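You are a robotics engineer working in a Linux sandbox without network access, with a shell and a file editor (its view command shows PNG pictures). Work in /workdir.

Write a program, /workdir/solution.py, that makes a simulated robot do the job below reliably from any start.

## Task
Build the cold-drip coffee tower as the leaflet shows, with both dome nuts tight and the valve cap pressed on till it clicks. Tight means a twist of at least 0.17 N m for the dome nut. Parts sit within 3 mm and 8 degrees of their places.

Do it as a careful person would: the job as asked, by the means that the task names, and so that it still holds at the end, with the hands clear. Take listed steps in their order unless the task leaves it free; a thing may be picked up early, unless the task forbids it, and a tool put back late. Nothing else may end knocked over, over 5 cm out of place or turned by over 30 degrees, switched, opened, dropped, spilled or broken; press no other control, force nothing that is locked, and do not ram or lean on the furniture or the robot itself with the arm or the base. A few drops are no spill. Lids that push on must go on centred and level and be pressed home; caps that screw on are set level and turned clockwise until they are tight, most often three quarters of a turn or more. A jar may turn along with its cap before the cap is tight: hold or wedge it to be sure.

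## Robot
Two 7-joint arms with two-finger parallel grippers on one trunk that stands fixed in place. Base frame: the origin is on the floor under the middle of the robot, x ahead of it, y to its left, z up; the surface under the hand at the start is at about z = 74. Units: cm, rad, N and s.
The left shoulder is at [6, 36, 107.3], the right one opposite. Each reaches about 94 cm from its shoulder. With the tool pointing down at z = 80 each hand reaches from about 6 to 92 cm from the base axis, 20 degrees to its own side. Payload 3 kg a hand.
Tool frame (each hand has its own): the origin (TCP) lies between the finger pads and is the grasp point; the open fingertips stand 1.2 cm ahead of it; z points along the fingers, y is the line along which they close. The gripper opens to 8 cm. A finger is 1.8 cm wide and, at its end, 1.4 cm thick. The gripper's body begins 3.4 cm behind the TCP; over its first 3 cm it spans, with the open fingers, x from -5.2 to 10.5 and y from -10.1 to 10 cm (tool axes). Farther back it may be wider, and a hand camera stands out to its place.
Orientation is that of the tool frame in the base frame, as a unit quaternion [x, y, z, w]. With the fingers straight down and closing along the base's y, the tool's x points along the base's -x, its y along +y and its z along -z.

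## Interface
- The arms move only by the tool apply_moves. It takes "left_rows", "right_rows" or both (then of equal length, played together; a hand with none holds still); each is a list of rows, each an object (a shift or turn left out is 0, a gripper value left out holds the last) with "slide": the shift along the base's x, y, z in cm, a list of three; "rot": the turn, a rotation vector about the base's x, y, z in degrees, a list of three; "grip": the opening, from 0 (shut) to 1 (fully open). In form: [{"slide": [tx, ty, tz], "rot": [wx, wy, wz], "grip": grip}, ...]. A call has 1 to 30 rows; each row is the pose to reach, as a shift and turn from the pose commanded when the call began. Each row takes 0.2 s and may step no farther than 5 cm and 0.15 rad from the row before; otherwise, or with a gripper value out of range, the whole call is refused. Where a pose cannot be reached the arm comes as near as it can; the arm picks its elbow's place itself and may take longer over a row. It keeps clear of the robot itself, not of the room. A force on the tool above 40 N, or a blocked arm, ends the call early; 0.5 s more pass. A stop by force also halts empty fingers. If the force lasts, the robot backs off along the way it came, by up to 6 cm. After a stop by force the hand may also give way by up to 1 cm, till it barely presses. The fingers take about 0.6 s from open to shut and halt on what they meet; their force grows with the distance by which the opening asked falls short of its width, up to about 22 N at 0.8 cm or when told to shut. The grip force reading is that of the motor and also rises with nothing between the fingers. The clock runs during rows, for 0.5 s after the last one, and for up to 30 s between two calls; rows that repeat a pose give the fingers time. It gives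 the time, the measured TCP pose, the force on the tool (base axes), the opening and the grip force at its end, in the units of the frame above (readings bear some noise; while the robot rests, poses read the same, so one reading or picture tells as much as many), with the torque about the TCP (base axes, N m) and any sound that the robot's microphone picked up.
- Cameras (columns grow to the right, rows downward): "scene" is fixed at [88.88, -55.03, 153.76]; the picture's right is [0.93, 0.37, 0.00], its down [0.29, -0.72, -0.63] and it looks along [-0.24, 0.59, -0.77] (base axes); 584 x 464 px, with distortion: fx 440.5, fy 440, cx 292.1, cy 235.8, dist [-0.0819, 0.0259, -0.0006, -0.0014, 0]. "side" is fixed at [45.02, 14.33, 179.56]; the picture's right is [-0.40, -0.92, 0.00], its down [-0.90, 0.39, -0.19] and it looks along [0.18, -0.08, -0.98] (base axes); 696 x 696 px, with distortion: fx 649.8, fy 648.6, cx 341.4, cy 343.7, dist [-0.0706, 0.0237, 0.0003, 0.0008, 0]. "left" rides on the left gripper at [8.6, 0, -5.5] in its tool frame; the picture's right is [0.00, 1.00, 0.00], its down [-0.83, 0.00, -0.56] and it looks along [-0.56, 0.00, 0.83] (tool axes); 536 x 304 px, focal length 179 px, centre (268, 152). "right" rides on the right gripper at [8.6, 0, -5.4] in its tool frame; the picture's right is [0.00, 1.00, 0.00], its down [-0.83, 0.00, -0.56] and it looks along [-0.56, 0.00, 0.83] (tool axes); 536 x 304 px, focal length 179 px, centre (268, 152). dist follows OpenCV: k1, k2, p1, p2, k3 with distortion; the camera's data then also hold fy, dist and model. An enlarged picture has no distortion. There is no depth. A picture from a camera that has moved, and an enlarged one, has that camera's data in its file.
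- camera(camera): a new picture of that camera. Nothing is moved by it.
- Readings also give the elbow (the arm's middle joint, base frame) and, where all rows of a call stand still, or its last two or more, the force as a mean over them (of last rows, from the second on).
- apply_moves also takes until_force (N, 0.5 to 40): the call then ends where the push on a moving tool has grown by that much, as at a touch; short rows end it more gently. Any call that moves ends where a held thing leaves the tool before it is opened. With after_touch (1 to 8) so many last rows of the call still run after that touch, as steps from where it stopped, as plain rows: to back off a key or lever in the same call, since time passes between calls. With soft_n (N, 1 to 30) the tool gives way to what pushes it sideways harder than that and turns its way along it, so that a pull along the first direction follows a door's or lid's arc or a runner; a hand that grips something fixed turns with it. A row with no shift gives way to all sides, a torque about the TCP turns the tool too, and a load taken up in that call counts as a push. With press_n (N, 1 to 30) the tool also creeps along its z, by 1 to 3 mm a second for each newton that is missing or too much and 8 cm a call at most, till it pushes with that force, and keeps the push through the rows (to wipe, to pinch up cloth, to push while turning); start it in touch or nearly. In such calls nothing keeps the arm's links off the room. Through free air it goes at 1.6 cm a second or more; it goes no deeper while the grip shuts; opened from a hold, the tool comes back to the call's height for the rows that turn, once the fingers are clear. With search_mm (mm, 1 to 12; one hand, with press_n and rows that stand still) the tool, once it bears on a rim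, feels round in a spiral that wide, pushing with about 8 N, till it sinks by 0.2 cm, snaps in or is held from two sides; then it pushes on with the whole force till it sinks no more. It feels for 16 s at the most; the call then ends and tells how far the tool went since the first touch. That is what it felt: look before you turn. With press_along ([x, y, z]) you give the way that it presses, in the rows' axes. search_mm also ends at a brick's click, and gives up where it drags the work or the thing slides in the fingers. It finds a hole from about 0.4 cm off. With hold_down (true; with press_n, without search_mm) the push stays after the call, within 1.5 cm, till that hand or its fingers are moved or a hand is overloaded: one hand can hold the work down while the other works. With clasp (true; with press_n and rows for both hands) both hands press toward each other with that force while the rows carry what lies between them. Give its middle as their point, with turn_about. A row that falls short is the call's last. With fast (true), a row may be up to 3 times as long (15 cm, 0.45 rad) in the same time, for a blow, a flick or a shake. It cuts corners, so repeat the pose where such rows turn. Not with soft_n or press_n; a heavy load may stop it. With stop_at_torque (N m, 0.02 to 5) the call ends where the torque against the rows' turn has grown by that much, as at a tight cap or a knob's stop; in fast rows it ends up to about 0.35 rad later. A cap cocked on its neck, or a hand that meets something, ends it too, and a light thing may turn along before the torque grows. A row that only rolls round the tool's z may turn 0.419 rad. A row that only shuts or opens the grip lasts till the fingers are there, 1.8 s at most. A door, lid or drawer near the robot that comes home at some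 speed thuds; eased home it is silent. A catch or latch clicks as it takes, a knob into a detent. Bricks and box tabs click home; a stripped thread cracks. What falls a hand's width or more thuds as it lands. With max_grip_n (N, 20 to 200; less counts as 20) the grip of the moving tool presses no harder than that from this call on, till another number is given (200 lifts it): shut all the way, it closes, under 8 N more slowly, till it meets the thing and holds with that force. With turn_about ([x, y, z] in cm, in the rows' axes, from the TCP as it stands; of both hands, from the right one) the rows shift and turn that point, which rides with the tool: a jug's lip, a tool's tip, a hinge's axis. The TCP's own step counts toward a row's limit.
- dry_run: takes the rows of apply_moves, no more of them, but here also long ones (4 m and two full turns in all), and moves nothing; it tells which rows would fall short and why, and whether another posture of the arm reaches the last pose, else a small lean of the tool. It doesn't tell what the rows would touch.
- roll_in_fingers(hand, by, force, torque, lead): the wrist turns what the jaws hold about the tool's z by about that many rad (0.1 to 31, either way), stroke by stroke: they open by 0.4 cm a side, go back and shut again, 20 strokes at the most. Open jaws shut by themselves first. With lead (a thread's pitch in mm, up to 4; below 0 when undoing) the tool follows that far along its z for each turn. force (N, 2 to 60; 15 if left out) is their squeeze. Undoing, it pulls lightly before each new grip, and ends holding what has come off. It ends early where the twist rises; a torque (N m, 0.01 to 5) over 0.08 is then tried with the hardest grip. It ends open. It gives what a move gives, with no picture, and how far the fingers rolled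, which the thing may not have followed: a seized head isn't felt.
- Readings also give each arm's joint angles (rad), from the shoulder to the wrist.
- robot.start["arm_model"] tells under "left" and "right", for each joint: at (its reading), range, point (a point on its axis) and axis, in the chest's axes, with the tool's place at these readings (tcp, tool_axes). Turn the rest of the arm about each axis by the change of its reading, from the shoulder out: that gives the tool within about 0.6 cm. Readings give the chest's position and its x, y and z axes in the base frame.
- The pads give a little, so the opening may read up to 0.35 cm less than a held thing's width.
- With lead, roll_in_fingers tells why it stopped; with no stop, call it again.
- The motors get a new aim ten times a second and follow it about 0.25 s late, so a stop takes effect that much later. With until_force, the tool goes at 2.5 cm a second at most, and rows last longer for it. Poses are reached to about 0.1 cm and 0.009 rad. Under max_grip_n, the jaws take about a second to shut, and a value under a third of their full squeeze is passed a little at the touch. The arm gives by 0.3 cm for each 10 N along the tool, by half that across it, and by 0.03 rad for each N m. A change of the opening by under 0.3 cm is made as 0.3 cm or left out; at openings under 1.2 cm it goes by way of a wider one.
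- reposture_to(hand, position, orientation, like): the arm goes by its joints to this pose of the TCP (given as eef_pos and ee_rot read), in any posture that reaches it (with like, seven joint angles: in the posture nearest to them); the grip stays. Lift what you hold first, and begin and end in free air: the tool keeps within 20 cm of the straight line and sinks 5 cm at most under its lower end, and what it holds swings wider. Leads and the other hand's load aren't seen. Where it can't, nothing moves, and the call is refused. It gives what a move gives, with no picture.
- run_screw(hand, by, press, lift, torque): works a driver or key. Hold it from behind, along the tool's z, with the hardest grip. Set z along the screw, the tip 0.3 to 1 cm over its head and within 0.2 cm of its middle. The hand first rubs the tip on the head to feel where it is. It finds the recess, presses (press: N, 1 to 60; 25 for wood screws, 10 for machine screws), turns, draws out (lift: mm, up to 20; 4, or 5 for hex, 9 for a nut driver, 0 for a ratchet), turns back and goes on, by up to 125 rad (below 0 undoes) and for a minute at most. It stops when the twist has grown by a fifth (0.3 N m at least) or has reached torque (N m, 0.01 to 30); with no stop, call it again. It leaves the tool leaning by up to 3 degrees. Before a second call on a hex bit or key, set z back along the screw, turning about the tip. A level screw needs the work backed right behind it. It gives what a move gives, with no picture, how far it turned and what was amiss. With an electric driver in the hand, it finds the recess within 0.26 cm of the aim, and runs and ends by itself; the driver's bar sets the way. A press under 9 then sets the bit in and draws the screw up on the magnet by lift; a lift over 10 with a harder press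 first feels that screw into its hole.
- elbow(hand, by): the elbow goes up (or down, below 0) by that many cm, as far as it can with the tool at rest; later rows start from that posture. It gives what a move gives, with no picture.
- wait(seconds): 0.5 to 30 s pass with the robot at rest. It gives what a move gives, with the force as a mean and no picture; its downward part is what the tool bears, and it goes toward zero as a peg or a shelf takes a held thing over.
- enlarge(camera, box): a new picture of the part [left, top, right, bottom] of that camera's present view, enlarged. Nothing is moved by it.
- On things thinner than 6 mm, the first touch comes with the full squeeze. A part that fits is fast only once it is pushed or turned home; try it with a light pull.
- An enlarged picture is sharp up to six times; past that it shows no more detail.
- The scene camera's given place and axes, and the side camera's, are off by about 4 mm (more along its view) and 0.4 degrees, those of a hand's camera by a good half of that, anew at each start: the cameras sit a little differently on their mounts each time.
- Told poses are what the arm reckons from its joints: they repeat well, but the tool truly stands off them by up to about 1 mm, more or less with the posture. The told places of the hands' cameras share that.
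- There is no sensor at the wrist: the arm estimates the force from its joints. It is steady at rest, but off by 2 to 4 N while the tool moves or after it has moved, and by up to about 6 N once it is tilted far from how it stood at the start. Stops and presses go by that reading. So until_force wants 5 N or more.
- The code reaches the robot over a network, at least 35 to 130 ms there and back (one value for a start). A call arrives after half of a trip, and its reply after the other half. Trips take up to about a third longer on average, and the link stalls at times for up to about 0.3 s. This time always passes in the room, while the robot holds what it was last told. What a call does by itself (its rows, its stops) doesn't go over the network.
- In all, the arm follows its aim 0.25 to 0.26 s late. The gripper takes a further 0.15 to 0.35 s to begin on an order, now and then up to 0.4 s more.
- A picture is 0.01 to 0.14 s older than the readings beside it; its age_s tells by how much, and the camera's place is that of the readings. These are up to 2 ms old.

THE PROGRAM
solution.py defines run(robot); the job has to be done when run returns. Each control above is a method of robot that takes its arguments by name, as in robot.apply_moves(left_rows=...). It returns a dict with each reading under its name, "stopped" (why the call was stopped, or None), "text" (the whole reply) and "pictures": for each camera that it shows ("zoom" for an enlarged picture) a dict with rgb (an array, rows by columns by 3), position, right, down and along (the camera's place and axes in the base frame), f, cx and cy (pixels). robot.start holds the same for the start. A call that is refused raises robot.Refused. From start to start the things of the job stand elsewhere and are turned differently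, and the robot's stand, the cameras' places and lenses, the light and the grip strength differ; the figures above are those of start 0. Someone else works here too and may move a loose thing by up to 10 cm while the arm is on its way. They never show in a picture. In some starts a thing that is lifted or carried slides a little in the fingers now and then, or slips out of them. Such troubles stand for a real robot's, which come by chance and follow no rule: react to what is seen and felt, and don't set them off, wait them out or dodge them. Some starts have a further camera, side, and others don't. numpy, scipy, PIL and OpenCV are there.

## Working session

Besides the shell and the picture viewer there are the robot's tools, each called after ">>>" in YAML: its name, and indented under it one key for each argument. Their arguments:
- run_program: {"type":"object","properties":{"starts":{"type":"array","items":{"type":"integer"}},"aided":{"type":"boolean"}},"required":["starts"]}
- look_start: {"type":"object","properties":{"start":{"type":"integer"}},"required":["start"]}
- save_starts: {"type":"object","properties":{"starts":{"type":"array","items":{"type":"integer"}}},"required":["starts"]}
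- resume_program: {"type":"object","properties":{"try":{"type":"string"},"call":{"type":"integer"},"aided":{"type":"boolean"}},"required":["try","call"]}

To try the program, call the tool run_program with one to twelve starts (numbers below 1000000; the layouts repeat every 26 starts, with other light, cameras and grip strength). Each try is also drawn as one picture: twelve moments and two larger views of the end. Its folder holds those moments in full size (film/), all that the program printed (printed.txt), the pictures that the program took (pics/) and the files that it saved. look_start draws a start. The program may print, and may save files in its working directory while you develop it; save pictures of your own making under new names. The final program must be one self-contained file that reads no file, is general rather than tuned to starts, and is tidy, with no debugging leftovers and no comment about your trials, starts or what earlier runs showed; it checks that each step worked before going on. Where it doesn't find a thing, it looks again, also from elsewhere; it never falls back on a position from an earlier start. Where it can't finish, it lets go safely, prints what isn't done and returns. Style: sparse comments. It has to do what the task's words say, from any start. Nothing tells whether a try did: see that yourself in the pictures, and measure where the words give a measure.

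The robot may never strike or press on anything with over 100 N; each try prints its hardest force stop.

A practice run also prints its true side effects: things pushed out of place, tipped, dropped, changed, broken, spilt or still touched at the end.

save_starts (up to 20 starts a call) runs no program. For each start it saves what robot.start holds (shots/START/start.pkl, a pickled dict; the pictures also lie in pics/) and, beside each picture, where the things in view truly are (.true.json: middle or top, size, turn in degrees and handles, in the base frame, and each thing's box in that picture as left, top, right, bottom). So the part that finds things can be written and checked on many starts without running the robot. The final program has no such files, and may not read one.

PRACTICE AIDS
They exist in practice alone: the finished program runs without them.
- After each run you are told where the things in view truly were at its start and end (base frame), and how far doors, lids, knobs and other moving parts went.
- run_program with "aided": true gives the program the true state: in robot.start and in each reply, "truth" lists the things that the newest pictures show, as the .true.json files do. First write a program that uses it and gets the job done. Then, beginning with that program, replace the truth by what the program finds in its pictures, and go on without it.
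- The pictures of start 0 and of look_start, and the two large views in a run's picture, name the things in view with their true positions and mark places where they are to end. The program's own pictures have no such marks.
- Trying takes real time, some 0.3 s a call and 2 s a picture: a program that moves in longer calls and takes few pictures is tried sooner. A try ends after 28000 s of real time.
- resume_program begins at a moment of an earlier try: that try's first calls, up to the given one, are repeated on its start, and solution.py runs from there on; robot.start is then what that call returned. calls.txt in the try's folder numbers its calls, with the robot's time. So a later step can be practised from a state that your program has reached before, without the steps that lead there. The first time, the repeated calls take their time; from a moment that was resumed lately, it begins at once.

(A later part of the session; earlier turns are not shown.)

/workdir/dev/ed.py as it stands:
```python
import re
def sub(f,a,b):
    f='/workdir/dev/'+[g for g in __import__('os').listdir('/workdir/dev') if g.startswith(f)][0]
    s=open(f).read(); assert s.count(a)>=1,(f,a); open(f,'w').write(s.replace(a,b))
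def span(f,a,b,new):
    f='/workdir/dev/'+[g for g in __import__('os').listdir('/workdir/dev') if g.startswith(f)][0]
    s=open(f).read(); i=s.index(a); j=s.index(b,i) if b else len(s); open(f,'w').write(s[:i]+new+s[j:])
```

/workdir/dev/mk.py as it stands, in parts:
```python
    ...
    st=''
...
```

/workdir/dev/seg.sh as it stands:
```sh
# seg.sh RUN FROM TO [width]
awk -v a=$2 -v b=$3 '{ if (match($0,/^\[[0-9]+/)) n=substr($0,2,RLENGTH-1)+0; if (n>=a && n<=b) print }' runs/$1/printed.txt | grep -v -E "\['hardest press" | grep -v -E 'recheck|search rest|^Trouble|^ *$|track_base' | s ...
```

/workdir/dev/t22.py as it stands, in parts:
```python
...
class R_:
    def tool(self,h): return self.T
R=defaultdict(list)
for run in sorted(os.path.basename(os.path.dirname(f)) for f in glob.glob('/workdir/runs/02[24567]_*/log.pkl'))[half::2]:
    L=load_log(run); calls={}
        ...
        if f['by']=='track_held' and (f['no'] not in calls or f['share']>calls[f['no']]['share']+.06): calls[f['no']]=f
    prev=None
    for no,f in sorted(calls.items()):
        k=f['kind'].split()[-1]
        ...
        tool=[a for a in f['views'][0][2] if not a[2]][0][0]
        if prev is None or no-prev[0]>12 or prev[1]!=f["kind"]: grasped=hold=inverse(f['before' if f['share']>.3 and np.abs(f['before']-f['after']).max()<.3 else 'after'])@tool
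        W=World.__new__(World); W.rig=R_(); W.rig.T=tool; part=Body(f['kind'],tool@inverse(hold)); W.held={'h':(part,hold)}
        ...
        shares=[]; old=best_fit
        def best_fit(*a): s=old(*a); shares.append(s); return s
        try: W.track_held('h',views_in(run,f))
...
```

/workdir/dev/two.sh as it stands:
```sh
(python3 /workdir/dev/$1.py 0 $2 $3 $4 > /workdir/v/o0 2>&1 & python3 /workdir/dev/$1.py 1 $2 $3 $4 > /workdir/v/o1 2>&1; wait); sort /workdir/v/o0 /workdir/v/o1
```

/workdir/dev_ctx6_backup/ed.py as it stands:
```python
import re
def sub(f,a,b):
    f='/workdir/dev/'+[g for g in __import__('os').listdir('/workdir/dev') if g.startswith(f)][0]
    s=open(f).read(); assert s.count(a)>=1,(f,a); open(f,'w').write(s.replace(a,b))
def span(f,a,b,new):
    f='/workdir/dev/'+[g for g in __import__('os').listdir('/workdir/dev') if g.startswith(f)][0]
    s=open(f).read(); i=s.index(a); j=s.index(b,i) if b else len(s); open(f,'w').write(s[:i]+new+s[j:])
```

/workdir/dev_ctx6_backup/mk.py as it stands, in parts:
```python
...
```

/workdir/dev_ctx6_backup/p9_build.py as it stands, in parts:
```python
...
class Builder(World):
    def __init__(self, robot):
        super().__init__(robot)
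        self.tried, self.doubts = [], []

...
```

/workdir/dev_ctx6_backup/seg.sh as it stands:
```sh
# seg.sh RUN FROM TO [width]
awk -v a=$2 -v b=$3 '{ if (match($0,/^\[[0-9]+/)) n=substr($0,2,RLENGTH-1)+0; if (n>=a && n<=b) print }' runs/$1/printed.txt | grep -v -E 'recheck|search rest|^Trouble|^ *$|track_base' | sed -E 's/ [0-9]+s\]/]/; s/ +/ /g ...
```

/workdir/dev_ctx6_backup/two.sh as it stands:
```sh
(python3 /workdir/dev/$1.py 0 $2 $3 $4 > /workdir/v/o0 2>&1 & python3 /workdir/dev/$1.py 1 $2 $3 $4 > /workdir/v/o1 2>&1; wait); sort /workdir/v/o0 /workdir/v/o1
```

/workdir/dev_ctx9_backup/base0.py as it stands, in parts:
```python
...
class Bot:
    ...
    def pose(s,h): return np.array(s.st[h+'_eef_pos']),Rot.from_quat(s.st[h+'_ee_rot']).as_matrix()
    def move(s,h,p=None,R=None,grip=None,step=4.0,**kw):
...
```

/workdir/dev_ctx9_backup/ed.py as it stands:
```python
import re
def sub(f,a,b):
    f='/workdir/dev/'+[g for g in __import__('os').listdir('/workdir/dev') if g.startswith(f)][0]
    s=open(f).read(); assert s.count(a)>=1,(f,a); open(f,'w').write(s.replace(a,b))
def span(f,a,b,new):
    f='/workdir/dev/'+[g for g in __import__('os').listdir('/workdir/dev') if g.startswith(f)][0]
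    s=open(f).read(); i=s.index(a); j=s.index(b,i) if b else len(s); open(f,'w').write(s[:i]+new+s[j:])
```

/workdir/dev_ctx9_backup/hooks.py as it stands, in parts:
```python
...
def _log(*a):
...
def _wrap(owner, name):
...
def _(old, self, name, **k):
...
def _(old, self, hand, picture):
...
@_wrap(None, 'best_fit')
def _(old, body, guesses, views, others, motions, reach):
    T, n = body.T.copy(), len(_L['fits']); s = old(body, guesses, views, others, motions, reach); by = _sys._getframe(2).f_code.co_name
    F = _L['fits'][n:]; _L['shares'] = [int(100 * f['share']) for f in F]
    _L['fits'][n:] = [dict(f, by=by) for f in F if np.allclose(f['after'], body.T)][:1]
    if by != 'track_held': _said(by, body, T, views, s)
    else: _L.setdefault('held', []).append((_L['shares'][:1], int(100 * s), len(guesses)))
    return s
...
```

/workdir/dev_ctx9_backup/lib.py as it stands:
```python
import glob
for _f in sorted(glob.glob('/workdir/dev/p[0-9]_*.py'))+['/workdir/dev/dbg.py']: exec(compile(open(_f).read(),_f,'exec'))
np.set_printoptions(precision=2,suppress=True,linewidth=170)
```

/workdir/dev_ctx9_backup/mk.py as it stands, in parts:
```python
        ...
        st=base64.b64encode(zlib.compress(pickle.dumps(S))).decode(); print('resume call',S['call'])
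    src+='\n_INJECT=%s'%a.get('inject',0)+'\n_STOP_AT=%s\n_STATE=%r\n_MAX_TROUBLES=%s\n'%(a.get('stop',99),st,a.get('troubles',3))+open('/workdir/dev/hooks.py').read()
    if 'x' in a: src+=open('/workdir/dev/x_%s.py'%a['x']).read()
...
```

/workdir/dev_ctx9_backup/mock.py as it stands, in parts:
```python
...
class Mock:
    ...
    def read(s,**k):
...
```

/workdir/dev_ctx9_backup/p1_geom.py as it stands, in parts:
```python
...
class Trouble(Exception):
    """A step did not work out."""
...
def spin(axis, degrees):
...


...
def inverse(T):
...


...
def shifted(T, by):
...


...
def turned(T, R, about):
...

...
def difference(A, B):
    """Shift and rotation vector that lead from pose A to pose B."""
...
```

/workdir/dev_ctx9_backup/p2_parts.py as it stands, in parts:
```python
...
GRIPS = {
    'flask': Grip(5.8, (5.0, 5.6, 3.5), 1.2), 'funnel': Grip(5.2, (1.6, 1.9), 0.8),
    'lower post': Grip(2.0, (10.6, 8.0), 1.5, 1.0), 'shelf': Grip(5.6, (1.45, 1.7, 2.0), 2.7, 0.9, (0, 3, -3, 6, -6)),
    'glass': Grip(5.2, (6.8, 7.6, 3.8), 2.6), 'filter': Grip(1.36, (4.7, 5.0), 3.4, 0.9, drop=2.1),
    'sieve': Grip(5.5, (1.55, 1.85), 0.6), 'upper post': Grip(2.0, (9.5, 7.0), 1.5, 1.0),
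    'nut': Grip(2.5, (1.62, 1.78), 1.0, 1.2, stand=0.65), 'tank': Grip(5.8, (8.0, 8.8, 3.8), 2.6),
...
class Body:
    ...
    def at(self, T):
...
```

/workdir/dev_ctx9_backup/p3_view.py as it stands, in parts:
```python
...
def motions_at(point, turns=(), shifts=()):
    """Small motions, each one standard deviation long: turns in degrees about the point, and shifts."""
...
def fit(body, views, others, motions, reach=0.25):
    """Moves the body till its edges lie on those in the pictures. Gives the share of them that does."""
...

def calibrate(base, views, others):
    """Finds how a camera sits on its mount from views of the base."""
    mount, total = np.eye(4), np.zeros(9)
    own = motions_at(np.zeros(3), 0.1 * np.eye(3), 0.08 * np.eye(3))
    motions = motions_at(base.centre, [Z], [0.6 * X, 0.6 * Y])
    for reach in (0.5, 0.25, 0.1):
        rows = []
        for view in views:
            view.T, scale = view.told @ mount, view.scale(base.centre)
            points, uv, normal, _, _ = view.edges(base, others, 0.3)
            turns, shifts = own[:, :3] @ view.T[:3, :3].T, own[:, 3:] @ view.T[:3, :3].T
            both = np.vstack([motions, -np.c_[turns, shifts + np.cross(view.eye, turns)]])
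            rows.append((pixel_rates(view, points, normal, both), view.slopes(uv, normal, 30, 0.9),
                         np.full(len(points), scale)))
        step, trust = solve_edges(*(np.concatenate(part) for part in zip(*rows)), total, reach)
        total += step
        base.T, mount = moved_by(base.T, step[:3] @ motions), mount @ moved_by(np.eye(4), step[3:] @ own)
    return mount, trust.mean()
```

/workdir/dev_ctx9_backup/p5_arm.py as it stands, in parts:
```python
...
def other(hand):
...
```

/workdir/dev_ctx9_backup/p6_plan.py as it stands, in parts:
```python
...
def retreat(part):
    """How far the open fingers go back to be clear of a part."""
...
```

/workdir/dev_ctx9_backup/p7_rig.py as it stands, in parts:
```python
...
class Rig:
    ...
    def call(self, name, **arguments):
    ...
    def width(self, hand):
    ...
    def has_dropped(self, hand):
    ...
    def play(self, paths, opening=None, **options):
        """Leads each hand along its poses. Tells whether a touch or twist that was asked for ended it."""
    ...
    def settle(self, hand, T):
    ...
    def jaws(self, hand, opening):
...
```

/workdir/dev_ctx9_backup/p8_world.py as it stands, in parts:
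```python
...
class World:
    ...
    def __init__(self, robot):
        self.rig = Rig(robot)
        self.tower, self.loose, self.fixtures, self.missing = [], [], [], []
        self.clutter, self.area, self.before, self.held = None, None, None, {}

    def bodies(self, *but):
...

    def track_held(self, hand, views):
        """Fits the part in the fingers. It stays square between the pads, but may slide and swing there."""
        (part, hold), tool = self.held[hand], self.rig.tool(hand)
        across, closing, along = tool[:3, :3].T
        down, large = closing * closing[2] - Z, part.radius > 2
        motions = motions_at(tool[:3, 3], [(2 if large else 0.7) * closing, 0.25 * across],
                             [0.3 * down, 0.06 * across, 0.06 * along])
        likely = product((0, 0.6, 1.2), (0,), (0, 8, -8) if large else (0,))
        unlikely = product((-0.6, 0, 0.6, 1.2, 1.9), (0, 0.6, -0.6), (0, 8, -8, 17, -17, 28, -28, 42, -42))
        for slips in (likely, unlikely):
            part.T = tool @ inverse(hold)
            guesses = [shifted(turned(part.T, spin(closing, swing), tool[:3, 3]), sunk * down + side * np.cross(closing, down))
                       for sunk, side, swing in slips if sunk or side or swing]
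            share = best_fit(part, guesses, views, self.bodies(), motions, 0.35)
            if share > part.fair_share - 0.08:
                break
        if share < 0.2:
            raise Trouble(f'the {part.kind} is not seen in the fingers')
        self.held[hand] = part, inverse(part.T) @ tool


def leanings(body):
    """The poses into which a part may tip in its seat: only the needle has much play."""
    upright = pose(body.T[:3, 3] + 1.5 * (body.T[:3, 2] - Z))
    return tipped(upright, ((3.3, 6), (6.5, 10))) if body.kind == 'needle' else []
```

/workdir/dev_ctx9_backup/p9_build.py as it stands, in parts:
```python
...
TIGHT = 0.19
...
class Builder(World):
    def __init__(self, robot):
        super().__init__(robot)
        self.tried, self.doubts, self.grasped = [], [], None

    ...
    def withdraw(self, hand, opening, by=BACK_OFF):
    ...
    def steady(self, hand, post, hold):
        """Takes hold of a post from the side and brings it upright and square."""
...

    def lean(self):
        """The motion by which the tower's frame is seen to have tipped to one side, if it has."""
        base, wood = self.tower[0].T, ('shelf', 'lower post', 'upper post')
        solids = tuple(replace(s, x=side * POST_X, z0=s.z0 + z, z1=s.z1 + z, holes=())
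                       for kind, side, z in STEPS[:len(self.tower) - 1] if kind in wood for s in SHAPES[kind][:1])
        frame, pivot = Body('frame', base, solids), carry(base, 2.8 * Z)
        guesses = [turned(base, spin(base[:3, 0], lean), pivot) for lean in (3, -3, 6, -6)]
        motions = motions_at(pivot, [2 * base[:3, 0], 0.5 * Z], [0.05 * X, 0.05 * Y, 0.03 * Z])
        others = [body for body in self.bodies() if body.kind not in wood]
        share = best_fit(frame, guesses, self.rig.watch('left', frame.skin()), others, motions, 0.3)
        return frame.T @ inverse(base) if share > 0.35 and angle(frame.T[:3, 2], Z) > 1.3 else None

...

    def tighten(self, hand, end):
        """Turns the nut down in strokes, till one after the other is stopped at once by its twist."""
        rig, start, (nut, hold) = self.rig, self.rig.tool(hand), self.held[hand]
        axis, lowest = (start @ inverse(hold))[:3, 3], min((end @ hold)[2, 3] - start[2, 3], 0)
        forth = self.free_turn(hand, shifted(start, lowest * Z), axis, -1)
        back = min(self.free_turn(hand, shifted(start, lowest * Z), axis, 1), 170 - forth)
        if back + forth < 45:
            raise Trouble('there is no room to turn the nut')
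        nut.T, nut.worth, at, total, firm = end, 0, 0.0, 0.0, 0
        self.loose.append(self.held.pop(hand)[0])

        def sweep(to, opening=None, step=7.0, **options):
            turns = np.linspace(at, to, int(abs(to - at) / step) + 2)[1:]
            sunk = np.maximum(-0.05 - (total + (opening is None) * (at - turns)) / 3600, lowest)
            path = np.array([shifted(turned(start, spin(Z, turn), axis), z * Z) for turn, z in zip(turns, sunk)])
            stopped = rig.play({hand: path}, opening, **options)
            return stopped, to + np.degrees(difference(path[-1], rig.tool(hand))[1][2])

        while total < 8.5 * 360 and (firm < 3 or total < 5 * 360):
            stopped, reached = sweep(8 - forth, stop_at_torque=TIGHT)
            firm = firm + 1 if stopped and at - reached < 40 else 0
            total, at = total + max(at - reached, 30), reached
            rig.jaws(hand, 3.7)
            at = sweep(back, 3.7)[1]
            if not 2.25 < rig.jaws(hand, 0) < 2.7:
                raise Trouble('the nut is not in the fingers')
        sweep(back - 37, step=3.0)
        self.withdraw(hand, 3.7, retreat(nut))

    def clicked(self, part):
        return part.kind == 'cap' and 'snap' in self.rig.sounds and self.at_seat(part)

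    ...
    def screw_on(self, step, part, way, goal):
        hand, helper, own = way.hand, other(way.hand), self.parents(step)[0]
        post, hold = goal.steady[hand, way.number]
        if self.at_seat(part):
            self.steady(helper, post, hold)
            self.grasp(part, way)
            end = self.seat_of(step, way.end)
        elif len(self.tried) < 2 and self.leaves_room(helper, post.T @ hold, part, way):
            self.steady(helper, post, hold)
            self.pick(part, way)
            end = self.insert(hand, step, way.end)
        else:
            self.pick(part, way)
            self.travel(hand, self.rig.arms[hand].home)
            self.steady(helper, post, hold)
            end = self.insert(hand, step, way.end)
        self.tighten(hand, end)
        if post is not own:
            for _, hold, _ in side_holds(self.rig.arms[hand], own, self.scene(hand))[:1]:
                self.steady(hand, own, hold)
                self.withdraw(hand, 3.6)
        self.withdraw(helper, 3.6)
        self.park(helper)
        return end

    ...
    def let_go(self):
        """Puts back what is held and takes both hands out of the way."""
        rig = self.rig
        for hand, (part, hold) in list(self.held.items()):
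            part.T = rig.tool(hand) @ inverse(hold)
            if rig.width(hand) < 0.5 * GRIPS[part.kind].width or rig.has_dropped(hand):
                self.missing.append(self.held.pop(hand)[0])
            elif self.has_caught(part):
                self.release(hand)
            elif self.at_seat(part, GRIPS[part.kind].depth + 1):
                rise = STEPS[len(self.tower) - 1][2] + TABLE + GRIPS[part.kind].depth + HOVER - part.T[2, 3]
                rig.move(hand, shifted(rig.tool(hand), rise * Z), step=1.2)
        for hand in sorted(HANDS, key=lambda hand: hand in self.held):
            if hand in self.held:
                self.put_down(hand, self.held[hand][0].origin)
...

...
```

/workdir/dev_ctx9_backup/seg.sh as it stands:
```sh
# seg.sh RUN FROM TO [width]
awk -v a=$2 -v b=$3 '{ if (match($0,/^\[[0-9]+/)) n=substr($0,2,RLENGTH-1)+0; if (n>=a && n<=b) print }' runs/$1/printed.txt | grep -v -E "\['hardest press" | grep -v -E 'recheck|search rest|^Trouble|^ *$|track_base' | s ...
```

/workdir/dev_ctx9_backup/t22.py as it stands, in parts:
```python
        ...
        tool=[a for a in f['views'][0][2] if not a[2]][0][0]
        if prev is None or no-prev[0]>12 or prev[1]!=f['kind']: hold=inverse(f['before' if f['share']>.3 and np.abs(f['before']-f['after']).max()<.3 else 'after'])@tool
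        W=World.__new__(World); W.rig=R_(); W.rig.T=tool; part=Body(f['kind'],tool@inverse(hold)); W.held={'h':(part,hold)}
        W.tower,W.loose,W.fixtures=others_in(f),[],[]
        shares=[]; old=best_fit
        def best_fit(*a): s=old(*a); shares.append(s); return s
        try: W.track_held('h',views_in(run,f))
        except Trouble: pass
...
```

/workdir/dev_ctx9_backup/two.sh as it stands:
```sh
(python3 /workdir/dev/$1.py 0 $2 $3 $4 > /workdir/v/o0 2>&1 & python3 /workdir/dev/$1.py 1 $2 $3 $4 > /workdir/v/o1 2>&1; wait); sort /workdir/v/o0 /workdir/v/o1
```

View /workdir/v/a.png

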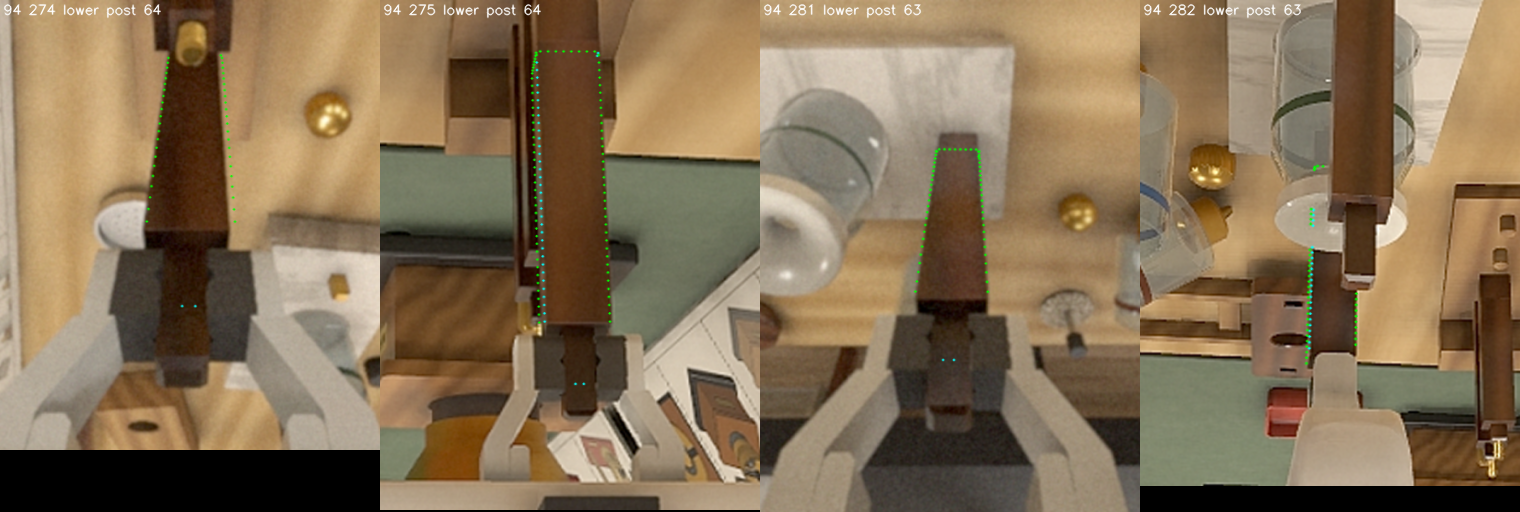

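```bash
cd /workdir; sh dev/seg.sh 027_start94 326 450 190 | grep -v "lean frame" | cut -c1-175 | head -24; sh dev/seg.sh 027_start89 442 520 190 | grep -v "lean frame" | cut -c1-175 | head -8
```

```text
[326] TROUBLE ('the lower post does not go into its seat',) run>build>carry_on>do_step>set_on>insert
[379] search lower post [(0.58,[64.2,8.2,83.6],0),(0.37,[40.0,-13.9,83.6],0)]
[379] search lower post fallen [(1.17,[64.8,8.6,83.4],0),(1.17,[64.8,8.6,83.4],0)]
[379] awkward [('nut',6.8)]
[379] STEP 3 lower post real 804
[379] pick lower post [64.79 8.58 83.41] tilt 0 left cost 0.5 lean 0/0 hold [0. 0. 10.6] to [64.74 8.47 76.72]
[385] refit lower post v2 merit 1.41 share 0.67 moved [-0.21 -0.14 0.06] ERR [0.08 0.05 -0.13] tilt 0.3/0 yaw -2.8
[389] feel 10 met False left [-0.04 -0.04 0.01] F [-0.4,-1.9,1.7]
[395] held lower post shares [([58],58,8)] slid(tool) [-0.03 0. -0.03] swung [0.22 -0.29 0. ] w 1.93 v2 ERR [0.09 0.05 -0.11] tilt 0.4/0 yaw 0.2
[399] held lower post shares [([66],66,8)] slid(tool) [0. 0. 0.01] swung [-0.18 0.2 0. ] w 1.93 v2 ERR [0.01 0.04 -0.11] tilt 0.4/0 yaw 0.1
[399] track base v2 share 0.72 moved [-0. -0.01 0. ] turn [0. 0. -0.08] ERR [0.05 0.14 -0.08] tilt 0.0/0 yaw -0.1
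[402] held lower post shares [([62],62,8)] slid(tool) [0. -0. 0.01] swung [0.07 -0.17 0. ] w 1.93 v2 ERR [0.04 0.06 -0.14] tilt 0.2/0 yaw 0.1
[402] track base v2 share 0.70 moved [0.03 -0.02 -0. ] turn [0. 0. -0.02] ERR [0.08 0.12 -0.08] tilt 0.0/0 yaw -0.1
[406] feel 8 met True left [0.06 -0.02 0.8 ] F [-0.1,-1.5,1.4]
[408] held lower post shares [([57],57,8)] slid(tool) [-0.02 0. 0.03] swung [-0.11 0.37 0. ] w 1.93 v2 ERR [0.12 0.09 -0.16] tilt 0.4/0 yaw 0.3
[412] inspect lower post v2 share 0.63 moved [-0.04 -0.08 -0.06] turn [-0.02 -0.52 -2.14] ERR [0.03 0.04 -0.09] tilt 0.5/0 yaw -2.3
[416] STEP 4 shelf real 834
[420] track lower post v2 share 0.66 moved [0.09 0.1 -0. ] turn [-0.16 0.11 0.9 ] ERR [0.21 0.2 -0.03] tilt 0.2/0 yaw -0.3
[420] track lower post v2 share 0.62 moved [-0.02 0.04 0. ] turn [0.04 0.24 0.81] ERR [0.18 0.04 -0.03] tilt 0.3/0 yaw -1.4
[420] pick shelf [63.91 -20.97 75.87] tilt 0 right cost 2.7 lean 0/0 hold [-3. 0. 2.] to [64.58 15.32 87.72]
[423] refit shelf v2 merit 1.10 share 0.68 moved [-0.02 -0.01 0.02] ERR [0.19 0.03 -0.11] tilt 0.2/0 yaw -0.4
[427] feel 10 met False left [0.02 -0.01 0.05] F [2.4,-0.1,0.2]
[434] held shelf shares [([49],49,8)] slid(tool) [-0.01 0. -0.05] swung [0.18 0.04 -0. ] w 5.52 v2 ERR [0.11 0.01 -0.09] tilt 0.4/0 yaw -0.4
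[439] held shelf shares [([57],57,8)] slid(tool) [0.01 0. -0.05] swung [0.12 -0.08 -0. ] w 5.52 v2 ERR [0.01 0.03 -0.07] tilt 0.1/0 yaw -0.0
[442] TROUBLE ('the upper post does not go into its seat',) run>build>carry_on>do_step>set_on>insert
[446] held upper post shares [([39],39,8)] slid(tool) [-0.01 -0. -0.08] swung [-0.44 -3.04 0. ] w 1.93 v2 ERR [0.23 0. -1.05] tilt 3.4/1 yaw -0.3
[448] feel 6 met True left [-0.02 0.04 2.34] F [-0.3,0.1,1.2]
[452] refit upper post v2 merit 0.11 share 0.07 moved [0.43 -0.14 0.04] 
[506] search upper post [(0.29,[37.0,-39.5,82.8],0),(0.28,[37.1,-8.2,82.8],0)]
[506] search upper post fallen [(0.97,[67.7,-13.7,75.5],97),(0.97,[67.7,-13.7,75.5],97)]
[508] lean no [68,68,67,29,30] ERR [0.02 0.03 -0.08] tilt 0.3/0 yaw -0.3
[508] awkward [('upper post',8.7)]
```

```bash
cd /workdir; cat > /tmp/e2.py <<'EOF'
exec(open('/workdir/dev/ed.py').read())
span('p3', "def best_fit(", "def calibrate(", '''def best_fit(body, guesses, views, others, motions, reach, handicaps=0.06):
    """Fits the body from where it is thought to be and from other poses, which have to do better."""
    tries = [body.at(T) for T in [body.T] + guesses]
    shares = np.array([fit(seen, views, others, motions, reach) for seen in tries])
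    best = np.argmax(shares - np.r_[0, np.broadcast_to(handicaps, len(guesses))])
    body.T = tries[best].T
    return shares[best]


''')
span('p8', "    def track_held(", "def leanings(", '''    def track_held(self, hand, views):
        """Fits the part in the fingers. It stays square between the pads, but may slide and swing there."""
        (part, hold), tool = self.held[hand], self.rig.tool(hand)
        if self.rig.width(hand) < GRIPS[part.kind].width - 0.75:
            raise Trouble(f'the {part.kind} has slid down to its narrow end')
        across, closing, along = tool[:3, :3].T
        down, large = closing * closing[2] - Z, part.radius > 2
        motions = motions_at(tool[:3, 3], [(2 if large else 0.7) * closing, 0.25 * across],
                             [0.3 * down, 0.06 * across, 0.06 * along])
        sunk, side, swing = ((0, 0.6, 1.2, -0.6, 1.9), (0, 0.6, -0.6), (0, 8, -8, 17, -17, 28, -28, 42, -42))
        likely = product(sunk[:3], side[:1], swing[:3 if large else 1])
        unlikely = product(sunk, side, swing) if large else product(sunk[:2], side[:1], swing)
        for slips in (list(likely)[1:], list(unlikely)[1:]):
            part.T = tool @ inverse(hold)
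            guesses = [shifted(turned(part.T, spin(closing, swing), tool[:3, 3]), sunk * down + side * np.cross(closing, down))
                       for sunk, side, swing in slips] + [tool @ inverse(self.grasped)]
            handicaps = [0.15 if side or swing else 0.1 for _, side, swing in slips] + [0.01]
            share = best_fit(part, guesses, views, self.bodies(), motions, 0.35, handicaps)
            if share > part.fair_share - 0.08:
                break
        if share < 0.2:
            raise Trouble(f'the {part.kind} is not seen in the fingers')
        self.held[hand] = part, inverse(part.T) @ tool


''')
sub('p8', "self.clutter, self.area, self.before, self.held = None, None, None, {}", "self.clutter, self.area, self.before, self.held, self.grasped = None, None, None, {}, None")
sub('p9', "self.tried, self.doubts, self.grasped = [], [], None", "self.tried, self.doubts = [], []")
sub('p9', "if rig.width(hand) < 0.5 * GRIPS[part.kind].width or rig.has_dropped(hand):", "if rig.width(hand) < 0.3 or rig.has_dropped(hand):")
s=open('/workdir/dev/hooks.py').read().replace("def _(old, body, guesses, views, others, motions, reach):","def _(old, body, guesses, views, others, motions, reach, *h):").replace("s = old(body, guesses, views, others, motions, reach);","s = old(body, guesses, views, others, motions, reach, *h);")
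open('/workdir/dev/hooks.py','w').write(s)
s=open('/workdir/dev/t22.py').read().replace("    def tool(self,h): return self.T\n","    def tool(self,h): return self.T\n    def width(self,h): return 9\n")
open('/workdir/dev/t22.py','w').write(s)
EOF
python3 /tmp/e2.py; export OMP_NUM_THREADS=1 OPENBLAS_NUM_THREADS=1; time timeout 570 sh dev/two.sh t22 post,nut,lid,sieve,needle > /tmp/new22.txt; cut -c1-130 /tmp/new22.txt | grep -v start94 | head -70
```

```text
BAD 022_start32 194 post [-0.02  0.46  0.2 ] tilt 6 0 [0.6]
BAD 022_start34 371 post [-0.09  0.67 -0.08] tilt 7 1 [0.38]
BAD 024_start53 657 post [-0.24 -0.05 -0.44] tilt 2 0 [0.47]
BAD 024_start55 1350 nut [ 0.04 -0.83  1.17] tilt 40 0 [0.5]
BAD 024_start55 1353 nut [ 0.57 -1.3   0.37] tilt 0 40 [0.42]
BAD 024_start58 384 post [ 0.02  0.44 -0.07] tilt 7 1 [0.47]
BAD 024_start71 1218 nut [ 0.06  0.11 -0.46] tilt 0 0 [0.41]
BAD 024_start71 947 needle [ 0.28 -0.07 -0.89] tilt 2 1 [0.3 0.3]
BAD 024_start71 951 needle [ 0.59  0.44 -0.73] tilt 57 60 [0.43]
BAD 025_start67 846 needle [ 1.15  0.05 -2.28] tilt 18 26 [0.33 0.49]
BAD 025_start67 854 needle [ 1.19  0.05 -2.44] tilt 18 26 [0.44]
BAD 025_start67 862 needle [ 1.56  0.03 -2.27] tilt 10 18 [0.42]
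BAD 025_start67 870 needle [ 1.59  0.   -2.36] tilt 10 19 [0.39]
BAD 025_start67 878 needle [ 1.62  0.03 -2.36] tilt 10 19 [0.42]
BAD 025_start67 889 needle [ 0.65 -0.98 -0.27] tilt 3 18 [0.32 0.32]
BAD 026_start54 1287 lid [-0.13  0.01  0.47] tilt 40 40 [0.22 0.45]
BAD 027_start52 905 lid [ 0.34  0.33 -0.25] tilt 2 0 [0.39]
BAD 027_start89 395 post [ 0.28  0.04 -0.98] tilt 2 1 [0.51]
BAD 027_start89 400 post [-0.1  -0.08 -1.01] tilt 2 3 [0.49]
BAD 027_start89 403 post [-0.03 -0.   -1.01] tilt 0 0 [0.51]
BAD 027_start89 410 post [-0.    0.02 -1.01] tilt 0 1 [0.48]
BAD 027_start89 417 post [ 0.02  0.01 -1.  ] tilt 0 0 [0.44]
BAD 027_start89 424 post [-0.02  0.02 -1.04] tilt 0 1 [0.48]
BAD 027_start89 431 post [-0.08 -0.03 -0.98] tilt 0 0 [0.48]
BAD 027_start89 437 post [ 0.05 -0.01 -0.95] tilt 0 0 [0.51]
BAD 027_start89 445 post [ 0.26  0.02 -0.99] tilt 3 1 [0.47]
lid 68 xy med/90 0.09 0.16 z 0.04 0.10 tilt 0.5 0.9 share min/10/med 0.39 0.43 0.48 wide 1
lid 89 xy med/90 0.10 0.20 z 0.04 0.11 tilt 0.4 1.0 share min/10/med 0.36 0.42 0.50 wide 1
needle 44 xy med/90 0.13 0.20 z 0.06 0.12 tilt 0.4 0.8 share min/10/med 0.43 0.52 0.64 wide 0
needle 50 xy med/90 0.11 1.16 z 0.07 1.03 tilt 0.4 7.4 share min/10/med 0.30 0.41 0.64 wide 4
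nut 44 xy med/90 0.10 0.20 z 0.08 0.15 tilt 0.3 0.8 share min/10/med 0.40 0.52 0.71 wide 0
nut 52 xy med/90 0.09 0.16 z 0.06 0.11 tilt 0.1 0.5 share min/10/med 0.42 0.53 0.69 wide 0
post 239 xy med/90 0.10 0.19 z 0.04 0.11 tilt 0.5 1.0 share min/10/med 0.27 0.45 0.57 wide 1
post 292 xy med/90 0.10 0.21 z 0.04 0.14 tilt 0.5 1.0 share min/10/med 0.29 0.44 0.58 wide 3
sieve 47 xy med/90 0.07 0.15 z 0.04 0.10 tilt 0.4 0.8 share min/10/med 0.27 0.40 0.52 wide 2
sieve 53 xy med/90 0.11 0.18 z 0.06 0.13 tilt 0.5 0.9 share min/10/med 0.32 0.40 0.48 wide 1
real	2m33.569s
user	4m58.041s
sys	0m2.274s
```

```bash
cd /workdir; python3 - <<'EOF'
s=open('/workdir/dev/t22.py').read()
a=s.index("        if prev is None or"); b=s.index("        W=World")
s=s[:a]+'''        if prev is None or no-prev[0]>12 or prev[1]!=f['kind']:
            m=P.get(no) or P.get(no+1) or P.get(no+2)
            if not m: continue
            last=[g for g in L['fits'] if g['by']=='track_held' and g['no']==no][-1]
            grasped=hold=inverse(pose(R=Rotation.from_rotvec(m[1],degrees=True).as_matrix().T)@shifted(inverse(tool)@last['after'],-m[0]))
'''+s[b:]
s=s.replace("    prev=None\n","""    prev=None; import re
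    P={int(m[1]):(np.array(m[2].split(),float),np.array(m[3].split(),float)) for m in re.finditer(r'\\[(\\d+) \\d+s\\] +held .*? slid\\(tool\\) \\[(.*?)\\] swung \\[(.*?)\\]',open('/workdir/runs/%s/printed.txt'%run).read())}
""")
open('/workdir/dev/t22.py','w').write(s)
EOF
export OMP_NUM_THREADS=1 OPENBLAS_NUM_THREADS=1; time timeout 570 sh dev/two.sh t22 post,nut,lid,sieve,needle,shelf,filter > /tmp/new22.txt; cut -c1-130 /tmp/new22.txt | grep -v start94 | head -70
```

```text
BAD 022_start32 194 post [-0.02  0.41  0.21] tilt 5 0 [0.59]
BAD 024_start55 1350 nut [-0.08 -0.09  0.06] tilt 22 0 [0.31 0.31]
BAD 024_start55 1353 nut [-0.07 -0.2   0.27] tilt 17 40 [0.28 0.28]
BAD 024_start71 1035 shelf [ 0.05 -0.12  0.05] tilt 12 0 [0.32 0.32]
BAD 024_start71 1040 shelf [-0.02 -0.08 -0.15] tilt 0 12 [0.28 0.28]
BAD 024_start71 1043 shelf [ 0.03 -0.12 -0.07] tilt 0 12 [0.21 0.21]
BAD 024_start71 1050 shelf [ 0.05 -0.15  0.37] tilt 1 13 [0.22 0.33]
BAD 024_start71 1057 shelf [-0.01 -0.22  0.52] tilt 0 13 [0.25 0.37]
BAD 024_start71 1064 shelf [-0.03 -0.12  0.4 ] tilt 0 13 [0.29 0.29]
BAD 024_start71 1069 shelf [-0.02 -0.13  0.35] tilt 0 13 [0.26 0.26]
BAD 024_start71 1076 shelf [-0.05 -0.11  0.33] tilt 0 13 [0.24 0.24]
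BAD 024_start71 1085 shelf [ 0.02 -0.16  0.35] tilt 12 0 [0.27 0.27]
BAD 024_start71 1218 nut [ 0.06  0.11 -0.46] tilt 0 0 [0.41]
BAD 025_start57 431 shelf [-0.01 -0.11  0.59] tilt 0 4 [0.55]
BAD 025_start65 320 filter [-0.01  0.1   0.48] tilt 1 1 [0.38]
BAD 025_start67 846 needle [ 1.18  0.05 -2.3 ] tilt 10 26 [0.3  0.42]
BAD 025_start67 854 needle [ 1.19  0.05 -2.19] tilt 10 26 [0.41]
BAD 025_start67 862 needle [ 1.38  0.03 -1.87] tilt 4 18 [0.39]
BAD 025_start67 870 needle [ 1.26 -0.01 -1.84] tilt 5 19 [0.39]
BAD 025_start67 878 needle [ 1.3   0.01 -1.82] tilt 5 19 [0.36]
BAD 025_start67 889 needle [ 0.52 -0.79 -0.32] tilt 6 18 [0.33 0.33]
BAD 026_start54 1287 lid [ 0.4  -0.23 -0.18] tilt 39 40 [0.22 0.45]
filter 46 xy med/90 0.10 0.15 z 0.04 0.25 tilt 0.5 0.9 share min/10/med 0.35 0.39 0.56 wide 0
filter 60 xy med/90 0.09 0.19 z 0.05 0.14 tilt 0.5 0.8 share min/10/med 0.38 0.39 0.54 wide 0
lid 68 xy med/90 0.08 0.15 z 0.04 0.09 tilt 0.5 1.0 share min/10/med 0.31 0.43 0.48 wide 1
lid 89 xy med/90 0.10 0.20 z 0.04 0.11 tilt 0.4 1.0 share min/10/med 0.36 0.42 0.50 wide 1
needle 44 xy med/90 0.13 0.20 z 0.06 0.12 tilt 0.4 0.8 share min/10/med 0.42 0.52 0.64 wide 0
needle 50 xy med/90 0.11 0.97 z 0.06 0.47 tilt 0.4 12.1 share min/10/med 0.27 0.39 0.64 wide 4
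nut 44 xy med/90 0.10 0.19 z 0.07 0.15 tilt 0.3 0.8 share min/10/med 0.28 0.52 0.71 wide 2
nut 52 xy med/90 0.09 0.16 z 0.06 0.11 tilt 0.1 0.5 share min/10/med 0.42 0.54 0.69 wide 0
post 239 xy med/90 0.10 0.19 z 0.05 0.11 tilt 0.5 0.9 share min/10/med 0.27 0.45 0.57 wide 2
post 292 xy med/90 0.10 0.20 z 0.04 0.12 tilt 0.4 0.9 share min/10/med 0.28 0.44 0.58 wide 3
shelf 101 xy med/90 0.12 0.21 z 0.05 0.14 tilt 0.4 1.9 share min/10/med 0.21 0.45 0.59 wide 9
shelf 104 xy med/90 0.09 0.18 z 0.05 0.12 tilt 0.4 0.7 share min/10/med 0.37 0.50 0.60 wide 0
sieve 47 xy med/90 0.07 0.15 z 0.04 0.10 tilt 0.4 0.8 share min/10/med 0.27 0.40 0.51 wide 2
sieve 53 xy med/90 0.11 0.18 z 0.06 0.13 tilt 0.6 0.9 share min/10/med 0.32 0.40 0.48 wide 1
real	4m20.852s
user	7m45.449s
sys	0m3.770s
```

```bash
cd /workdir; cat > /tmp/e3.py <<'EOF'
exec(open('/workdir/dev/ed.py').read())
sub('p9', '''                self.steady(hand, own, hold)
                self.withdraw(hand, 3.6)
''', '''                self.untwist(hand, own, hold)
''')
sub('p9', "    def lean(self):", '''    def untwist(self, hand, post, hold):
        """Turns back a post that its nut has taken along. The opening of the jaws on it tells how far."""
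        rig = self.rig
        self.steady(hand, post, hold)
        square = rig.tool(hand)
        for _ in range(3):
            twist = np.degrees(rig.width(hand) / 1.95 - 1)
            if twist > 2:
                rig.move(hand, turned(square, spin(Z, twist + 2), post.centre))
                rig.jaws(hand, 3.6)
                rig.settle(hand, square)
                rig.jaws(hand, 0)
        self.withdraw(hand, 3.6)

    def lean(self):''')
EOF
python3 /tmp/e3.py; cat > dev/x_twist.py <<'EOF'

@_wrap(Rig, 'jaws')
def _(old, self, hand, opening):
    w = old(self, hand, opening)
    if _sys._getframe(2).f_code.co_name in ('untwist', 'steady'):
        T = self.call('camera', camera='scene').get('truth') or []
        _log('  JAWS', hand, opening, w, 'Tz', self.now[hand + '_torque'][2], self.now[other(hand) + '_torque'][2], [(t['name'][:7], t['yaw'], t['tilt'], round(t['centre'][0])) for t in T if 'post' in t['name'] or 'shelf' in t['name'] or 'nut' in t['name']])
    return w
EOF
python3 dev/mk.py x=twist stop=13 try=027_start86 step=12
```

```text
resume call 669
```

>>> resume_program:
  try: "027_start86"
  call: 669
  aided: true

```text
start 86: the program ran to its end; ended at 1377 s after 168 calls; force stops 0; side effects: none; picture: runs/028_start86/film.png
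truly, at the start (base frame, cm): tower base middle [75.2, -10.1, 76.1], turned -11.0 degrees; lower post middle [82.5, -24.7, 81.8], turned -86.0 degrees; upper post middle [83.1, -33.9, 81.1], turned -86.0 degrees; tower shelf middle [54.0, -39.2, 74.6], turned 89.0 degrees; lower post middle [82.8, -29.3, 81.8], turned -86.0 degrees; upper post middle [83.4, -38.5, 81.1], turned -86.0 degrees; tower shelf middle [71.3, -28.8, 76.0], turned -88.0 degrees; coffee flask middle [62.6, 12.9, 77.9], turned 86.0 degrees; flask funnel middle [66.2, 4.9, 74.8], turned 166.0 degrees; brew glass middle [92.9, 27.7, 78.2], turned 1.0 degrees; water tank middle [78.5, 4.2, 78.8], turned -95.0 degrees; filter disc middle [57.3, -0.3, 76.2], turned -12.0 degrees; drip sieve middle [69.2, 24.7, 74.7], turned -155.0 degrees; valve needle middle [83.7, -43.2, 79.8], turned -86.0 degrees; tank lid middle [53.3, 11.8, 74.8], turned 120.0 degrees; dome nut middle [67.8, -40.1, 74.9], turned 178.0 degrees
truly, at the end (base frame, cm): tower base middle [75.2, -10.1, 76.1], turned -11.0 degrees; lower post middle [81.8, -11.4, 83.7], turned -104.0 degrees; upper post middle [81.8, -11.4, 95.1], turned -109.0 degrees; tower shelf middle [75.1, -10.1, 99.6], turned 169.0 degrees; lower post middle [68.5, -8.8, 83.7], turned -11.0 degrees; upper post middle [68.5, -8.8, 95.1], turned -11.0 degrees; tower shelf middle [75.2, -10.1, 88.4], turned -11.0 degrees; coffee flask middle [75.1, -10.1, 80.2], turned 60.0 degrees; flask funnel middle [75.1, -10.1, 84.1], turned 154.0 degrees; brew glass middle [75.1, -10.0, 90.6], turned -11.0 degrees; water tank middle [78.5, 4.2, 78.8], turned -95.0 degrees; filter disc middle [75.1, -10.0, 91.8], turned -35.0 degrees; drip sieve middle [75.1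, -10.0, 95.0], turned 163.0 degrees; valve needle middle [83.7, -43.2, 79.8], turned -86.0 degrees; tank lid middle [53.3, 11.8, 74.8], turned 120.0 degrees; dome nut middle [68.5, -8.8, 101.1], turned -174.0 degrees
                                                                                                                                                                                                                                                                                                                                                                                                                                                                                                                                                                                                                                                                                                                                                                                                                                                                                                                                                                                                                                                                                                                                                                                                                                                                                                                                                                                                                                                                                                                                                                                                                                                                                                                                                                                                                                                                                                                                                                                                                                                                                                                                                                                                                                                                      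                                                                                                                                                                                                                                                                                          
[837 1377s] END tower 13 real 1581
```

```bash
cd /workdir; sh dev/seg.sh 028_start86 669 840 330 | grep -E "JAWS|held|track|TROUBLE|stroke True" | cut -c1-300 | tail -32
```

```text
[677] track upper post v2 share 0.82 moved [0.1 -0.18 -0. ] turn [0.64 -0. 1.75] ERR [-0.02 -0. -0.08] tilt 0.2/0 yaw 1.3
[683] JAWS left 0 1.95 Tz 0.27 0.02 [('lower p',-102.0,0,82),('upper p',-102.0,0,82),('tower s',168.0,0,75),('lower p',-11.0,0,68),('upper p',-11.0,0,68),('tower s',-11.0,0,75),('dome nu',-175.0,0,68)]
[694] held nut shares [([47],47,3)] slid(tool) [-0.01 -0. -0.02] swung [-0.01 0.01 0. ] w 2.41 v1 
[698] held nut shares [([32],32,3),([32],32,18)] slid(tool) [0. 0. 0.01] swung [-0.01 -0.01 0. ] w 2.40 v1 
[698] track upper post v1 share 0.53 moved [-0.03 0.01 -0. ] turn [-0.26 -0.19 -0.23] ERR [-0.04 0.13 -0.08] tilt 0.4/0 yaw 2.7
[700] held nut shares [([42],42,3)] slid(tool) [0.01 0. 0.03] swung [-0.01 -0.02 0. ] w 2.41 v1 
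[700] track upper post v1 share 0.49 moved [-0.03 -0.01 -0. ] turn [-0.05 -0.18 -0.14] ERR [-0.07 0.12 -0.08] tilt 0.5/0 yaw 2.6
[717] stroke True 130 of 142 z 102.41 w 2.43 F [-0.6,-0.3,-0.8] Tz -0.03 helper F [0.3,1.1,2.3] Tz 0.14
[729] stroke True 77 of 142 z 102.35 w 2.38 F [0.7,-0.9,-1.5] Tz 0.04 helper F [-0.6,1.2,1.3] Tz 0.13
[737] stroke True 91 of 141 z 102.28 w 2.42 F [0.6,0.1,-1.4] Tz -0.07 helper F [-1.1,1.3,2.8] Tz 0.34
[749] stroke True 141 of 141 z 102.16 w 2.40 F [1.0,-0.6,-0.8] Tz 0.13 helper F [-2.1,0.6,2.1] Tz 0.45
[769] stroke True 130 of 142 z 101.93 w 2.38 F [1.8,0.0,-1.0] Tz -0.16 helper F [-1.4,0.7,2.7] Tz 0.29
[773] stroke True 13 of 141 z 101.93 w 2.38 F [2.2,1.8,-0.8] Tz -0.19 helper F [-1.2,0.6,3.5] Tz 0.27
[777] stroke True 14 of 141 z 101.94 w 2.38 F [1.3,2.7,-1.5] Tz -0.11 helper F [-1.0,0.0,2.4] Tz 0.21
[781] stroke True 3 of 141 z 101.88 w 2.41 F [2.8,1.7,-0.7] Tz -0.11 helper F [-2.2,1.0,3.2] Tz 0.28
[793] track upper post v2 share 0.58 moved [-0.03 0.04 0. ] turn [0. 0.16 -1.16] ERR [-0.09 0.08 -0.08] tilt 0.4/0 yaw 7.5
[799] JAWS right 0 2.09 Tz -0.46 0.4 [('lower p',-105.0,0,82),('upper p',-109.0,0,82),('tower s',168.0,0,75),('lower p',-11.0,0,68),('upper p',-11.0,0,68),('tower s',-11.0,0,75),('dome nu',-174.0,0,68)]
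[805] JAWS right 3.6 3.6 Tz -0.06 0.26 [('lower p',-105.0,1,82),('upper p',-109.0,1,82),('tower s',168.0,1,75),('lower p',-11.0,1,68),('upper p',-11.0,1,68),('tower s',-11.0,1,75),('dome nu',-174.0,1,68)]
[810] JAWS right 0 2.07 Tz -0.45 0.47 [('lower p',-105.0,1,82),('upper p',-109.0,1,82),('tower s',169.0,1,75),('lower p',-11.0,0,68),('upper p',-11.0,1,68),('tower s',-11.0,1,75),('dome nu',-174.0,1,68)]
[813] JAWS right 3.6 3.59 Tz -0.16 0.13 [('lower p',-104.0,1,82),('upper p',-108.0,1,82),('tower s',169.0,1,75),('lower p',-11.0,0,68),('upper p',-11.0,1,68),('tower s',-11.0,1,75),('dome nu',-174.0,1,68)]
[818] JAWS right 0 2.06 Tz -0.6 0.58 [('lower p',-104.0,1,82),('upper p',-108.0,1,82),('tower s',169.0,1,75),('lower p',-11.0,0,68),('upper p',-10.0,1,68),('tower s',-11.0,1,75),('dome nu',-173.0,1,68)]
[821] JAWS right 3.6 3.6 Tz 0.01 0.04 [('lower p',-104.0,1,82),('upper p',-108.0,1,82),('tower s',169.0,1,75),('lower p',-11.0,1,68),('upper p',-11.0,1,68),('tower s',-11.0,1,75),('dome nu',-174.0,1,68)]
[824] JAWS right 0 2.05 Tz -0.57 0.37 [('lower p',-104.0,1,82),('upper p',-108.0,1,82),('tower s',169.0,1,75),('lower p',-11.0,0,68),('upper p',-10.0,1,68),('tower s',-11.0,1,75),('dome nu',-173.0,1,68)]
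```

```bash
cd /workdir; cat > /tmp/e4.py <<'EOF'
exec(open('/workdir/dev/ed.py').read())
span('p9', "    def untwist(", "    def lean(self):", "")
span('p9', "        self.tighten(hand, end)\n", "        self.withdraw(helper, 3.6)", "        self.tighten(hand, end, post is own)\n")
sub('p9', "def tighten(self, hand, end):", "def tighten(self, hand, end, post_held):")
span('p9', "        def sweep(to,", "    def clicked", '''        def sweep(to, opening=None, step=7.0, press=(0, 0), **options):
            nonlocal at
            turns = np.linspace(at, to, int(abs(to - at) / step) + 2)[1:]
            sunk = np.maximum(-0.05 - (total + (opening is None) * (at - turns)) / 3600, lowest)
            path = np.array([shifted(turned(start, spin(Z, turn), axis), z * Z)
                             for turn, z in zip(turns, sunk - np.linspace(*press, len(turns)))])
            stopped = rig.play({hand: path}, opening, **options)
            at = to + np.degrees(difference(path[-1], rig.tool(hand))[1][2])
            return stopped

        def grip_at(turn):
            rig.jaws(hand, 3.7)
            sweep(turn, 3.7)
            if not 2.25 < rig.jaws(hand, 0) < 2.7:
                raise Trouble('the nut is not in the fingers')

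        while total < 8.5 * 360 and (firm < 3 or total < 5 * 360):
            began = at
            firm = firm + 1 if sweep(8 - forth, stop_at_torque=TIGHT) and began - at < 40 else 0
            total += max(began - at, 30)
            grip_at(back)
        if not post_held:
            # The nut has taken the post along to the end of its play. Undone a little, it takes it to the other
            # end; from the middle on, a press keeps the post still.
            grip_at(back - 45)
            sweep(back)
            sweep(at - 7, step=3.0)
            sweep(back - 45, step=4.0, press=(0.3, 0.5))
            grip_at(back)
        sweep(back - 37, step=3.0)
        self.withdraw(hand, 3.7, retreat(nut))

''')
EOF
python3 /tmp/e4.py; cat > dev/x_twist.py <<'EOF'

@_wrap(Rig, 'play')
def _(old, self, paths, opening=None, **o):
    r = old(self, paths, opening, **o); f = _sys._getframe(2); h = next(iter(paths))
    while f and f.f_code.co_name != 'tighten': f = f.f_back
    if f and f.f_locals.get('firm', 0) >= 3:
        T = self.call('camera', camera='scene').get('truth') or []
        _log('  JAWS at %.0f' % f.f_locals['at'], opening, 'z', self.now[h + '_eef_pos'][2], 'F', self.now[h + '_wrist_force'], 'Tz', self.now[h + '_torque'][2], self.now[other(h) + '_torque'][2], [(t['name'][:7], t['yaw'], t['tilt'], round(t['centre'][0])) for t in T if 'post' in t['name'] and t['centre'][0] > 75 or 'shelf' in t['name']])
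    return r
EOF
python3 dev/mk.py x=twist stop=13 try=027_start86 step=12; grep -n "def screw_on" -A28 dev/p9_build.py
```

```text
resume call 669
425:    def screw_on(self, step, part, way, goal):
426-        hand, helper, own = way.hand, other(way.hand), self.parents(step)[0]
427-        post, hold = goal.steady[hand, way.number]
428-        if self.at_seat(part):
429-            self.steady(helper, post, hold)
430-            self.grasp(part, way)
431-            end = self.seat_of(step, way.end)
432-        elif len(self.tried) < 2 and self.leaves_room(helper, post.T @ hold, part, way):
433-            self.steady(helper, post, hold)
434-            self.pick(part, way)
435-            end = self.insert(hand, step, way.end)
436-        else:
437-            self.pick(part, way)
438-            self.travel(hand, self.rig.arms[hand].home)
439-            self.steady(helper, post, hold)
440-            end = self.insert(hand, step, way.end)
441-        self.tighten(hand, end, post is own)
442-        self.withdraw(helper, 3.6)
443-        self.park(helper)
444-        return end
445-
446-    def set_on(self, step, part, way):
447-        rig, hand = self.rig, way.hand
448-        if self.clicked(part):
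449-            return self.seat_of(step, way.end)
450-        if part.kind == 'shelf':
451-            self.travel(hand, shifted(way.end, (GRIPS['shelf'].depth + HOVER) * Z) @ way.hold)
452-            self.track_base(hand)
453-            self.track(self.parents(step), rig.watch(hand, np.vstack([post.skin() for post in self.parents(step)])))
```

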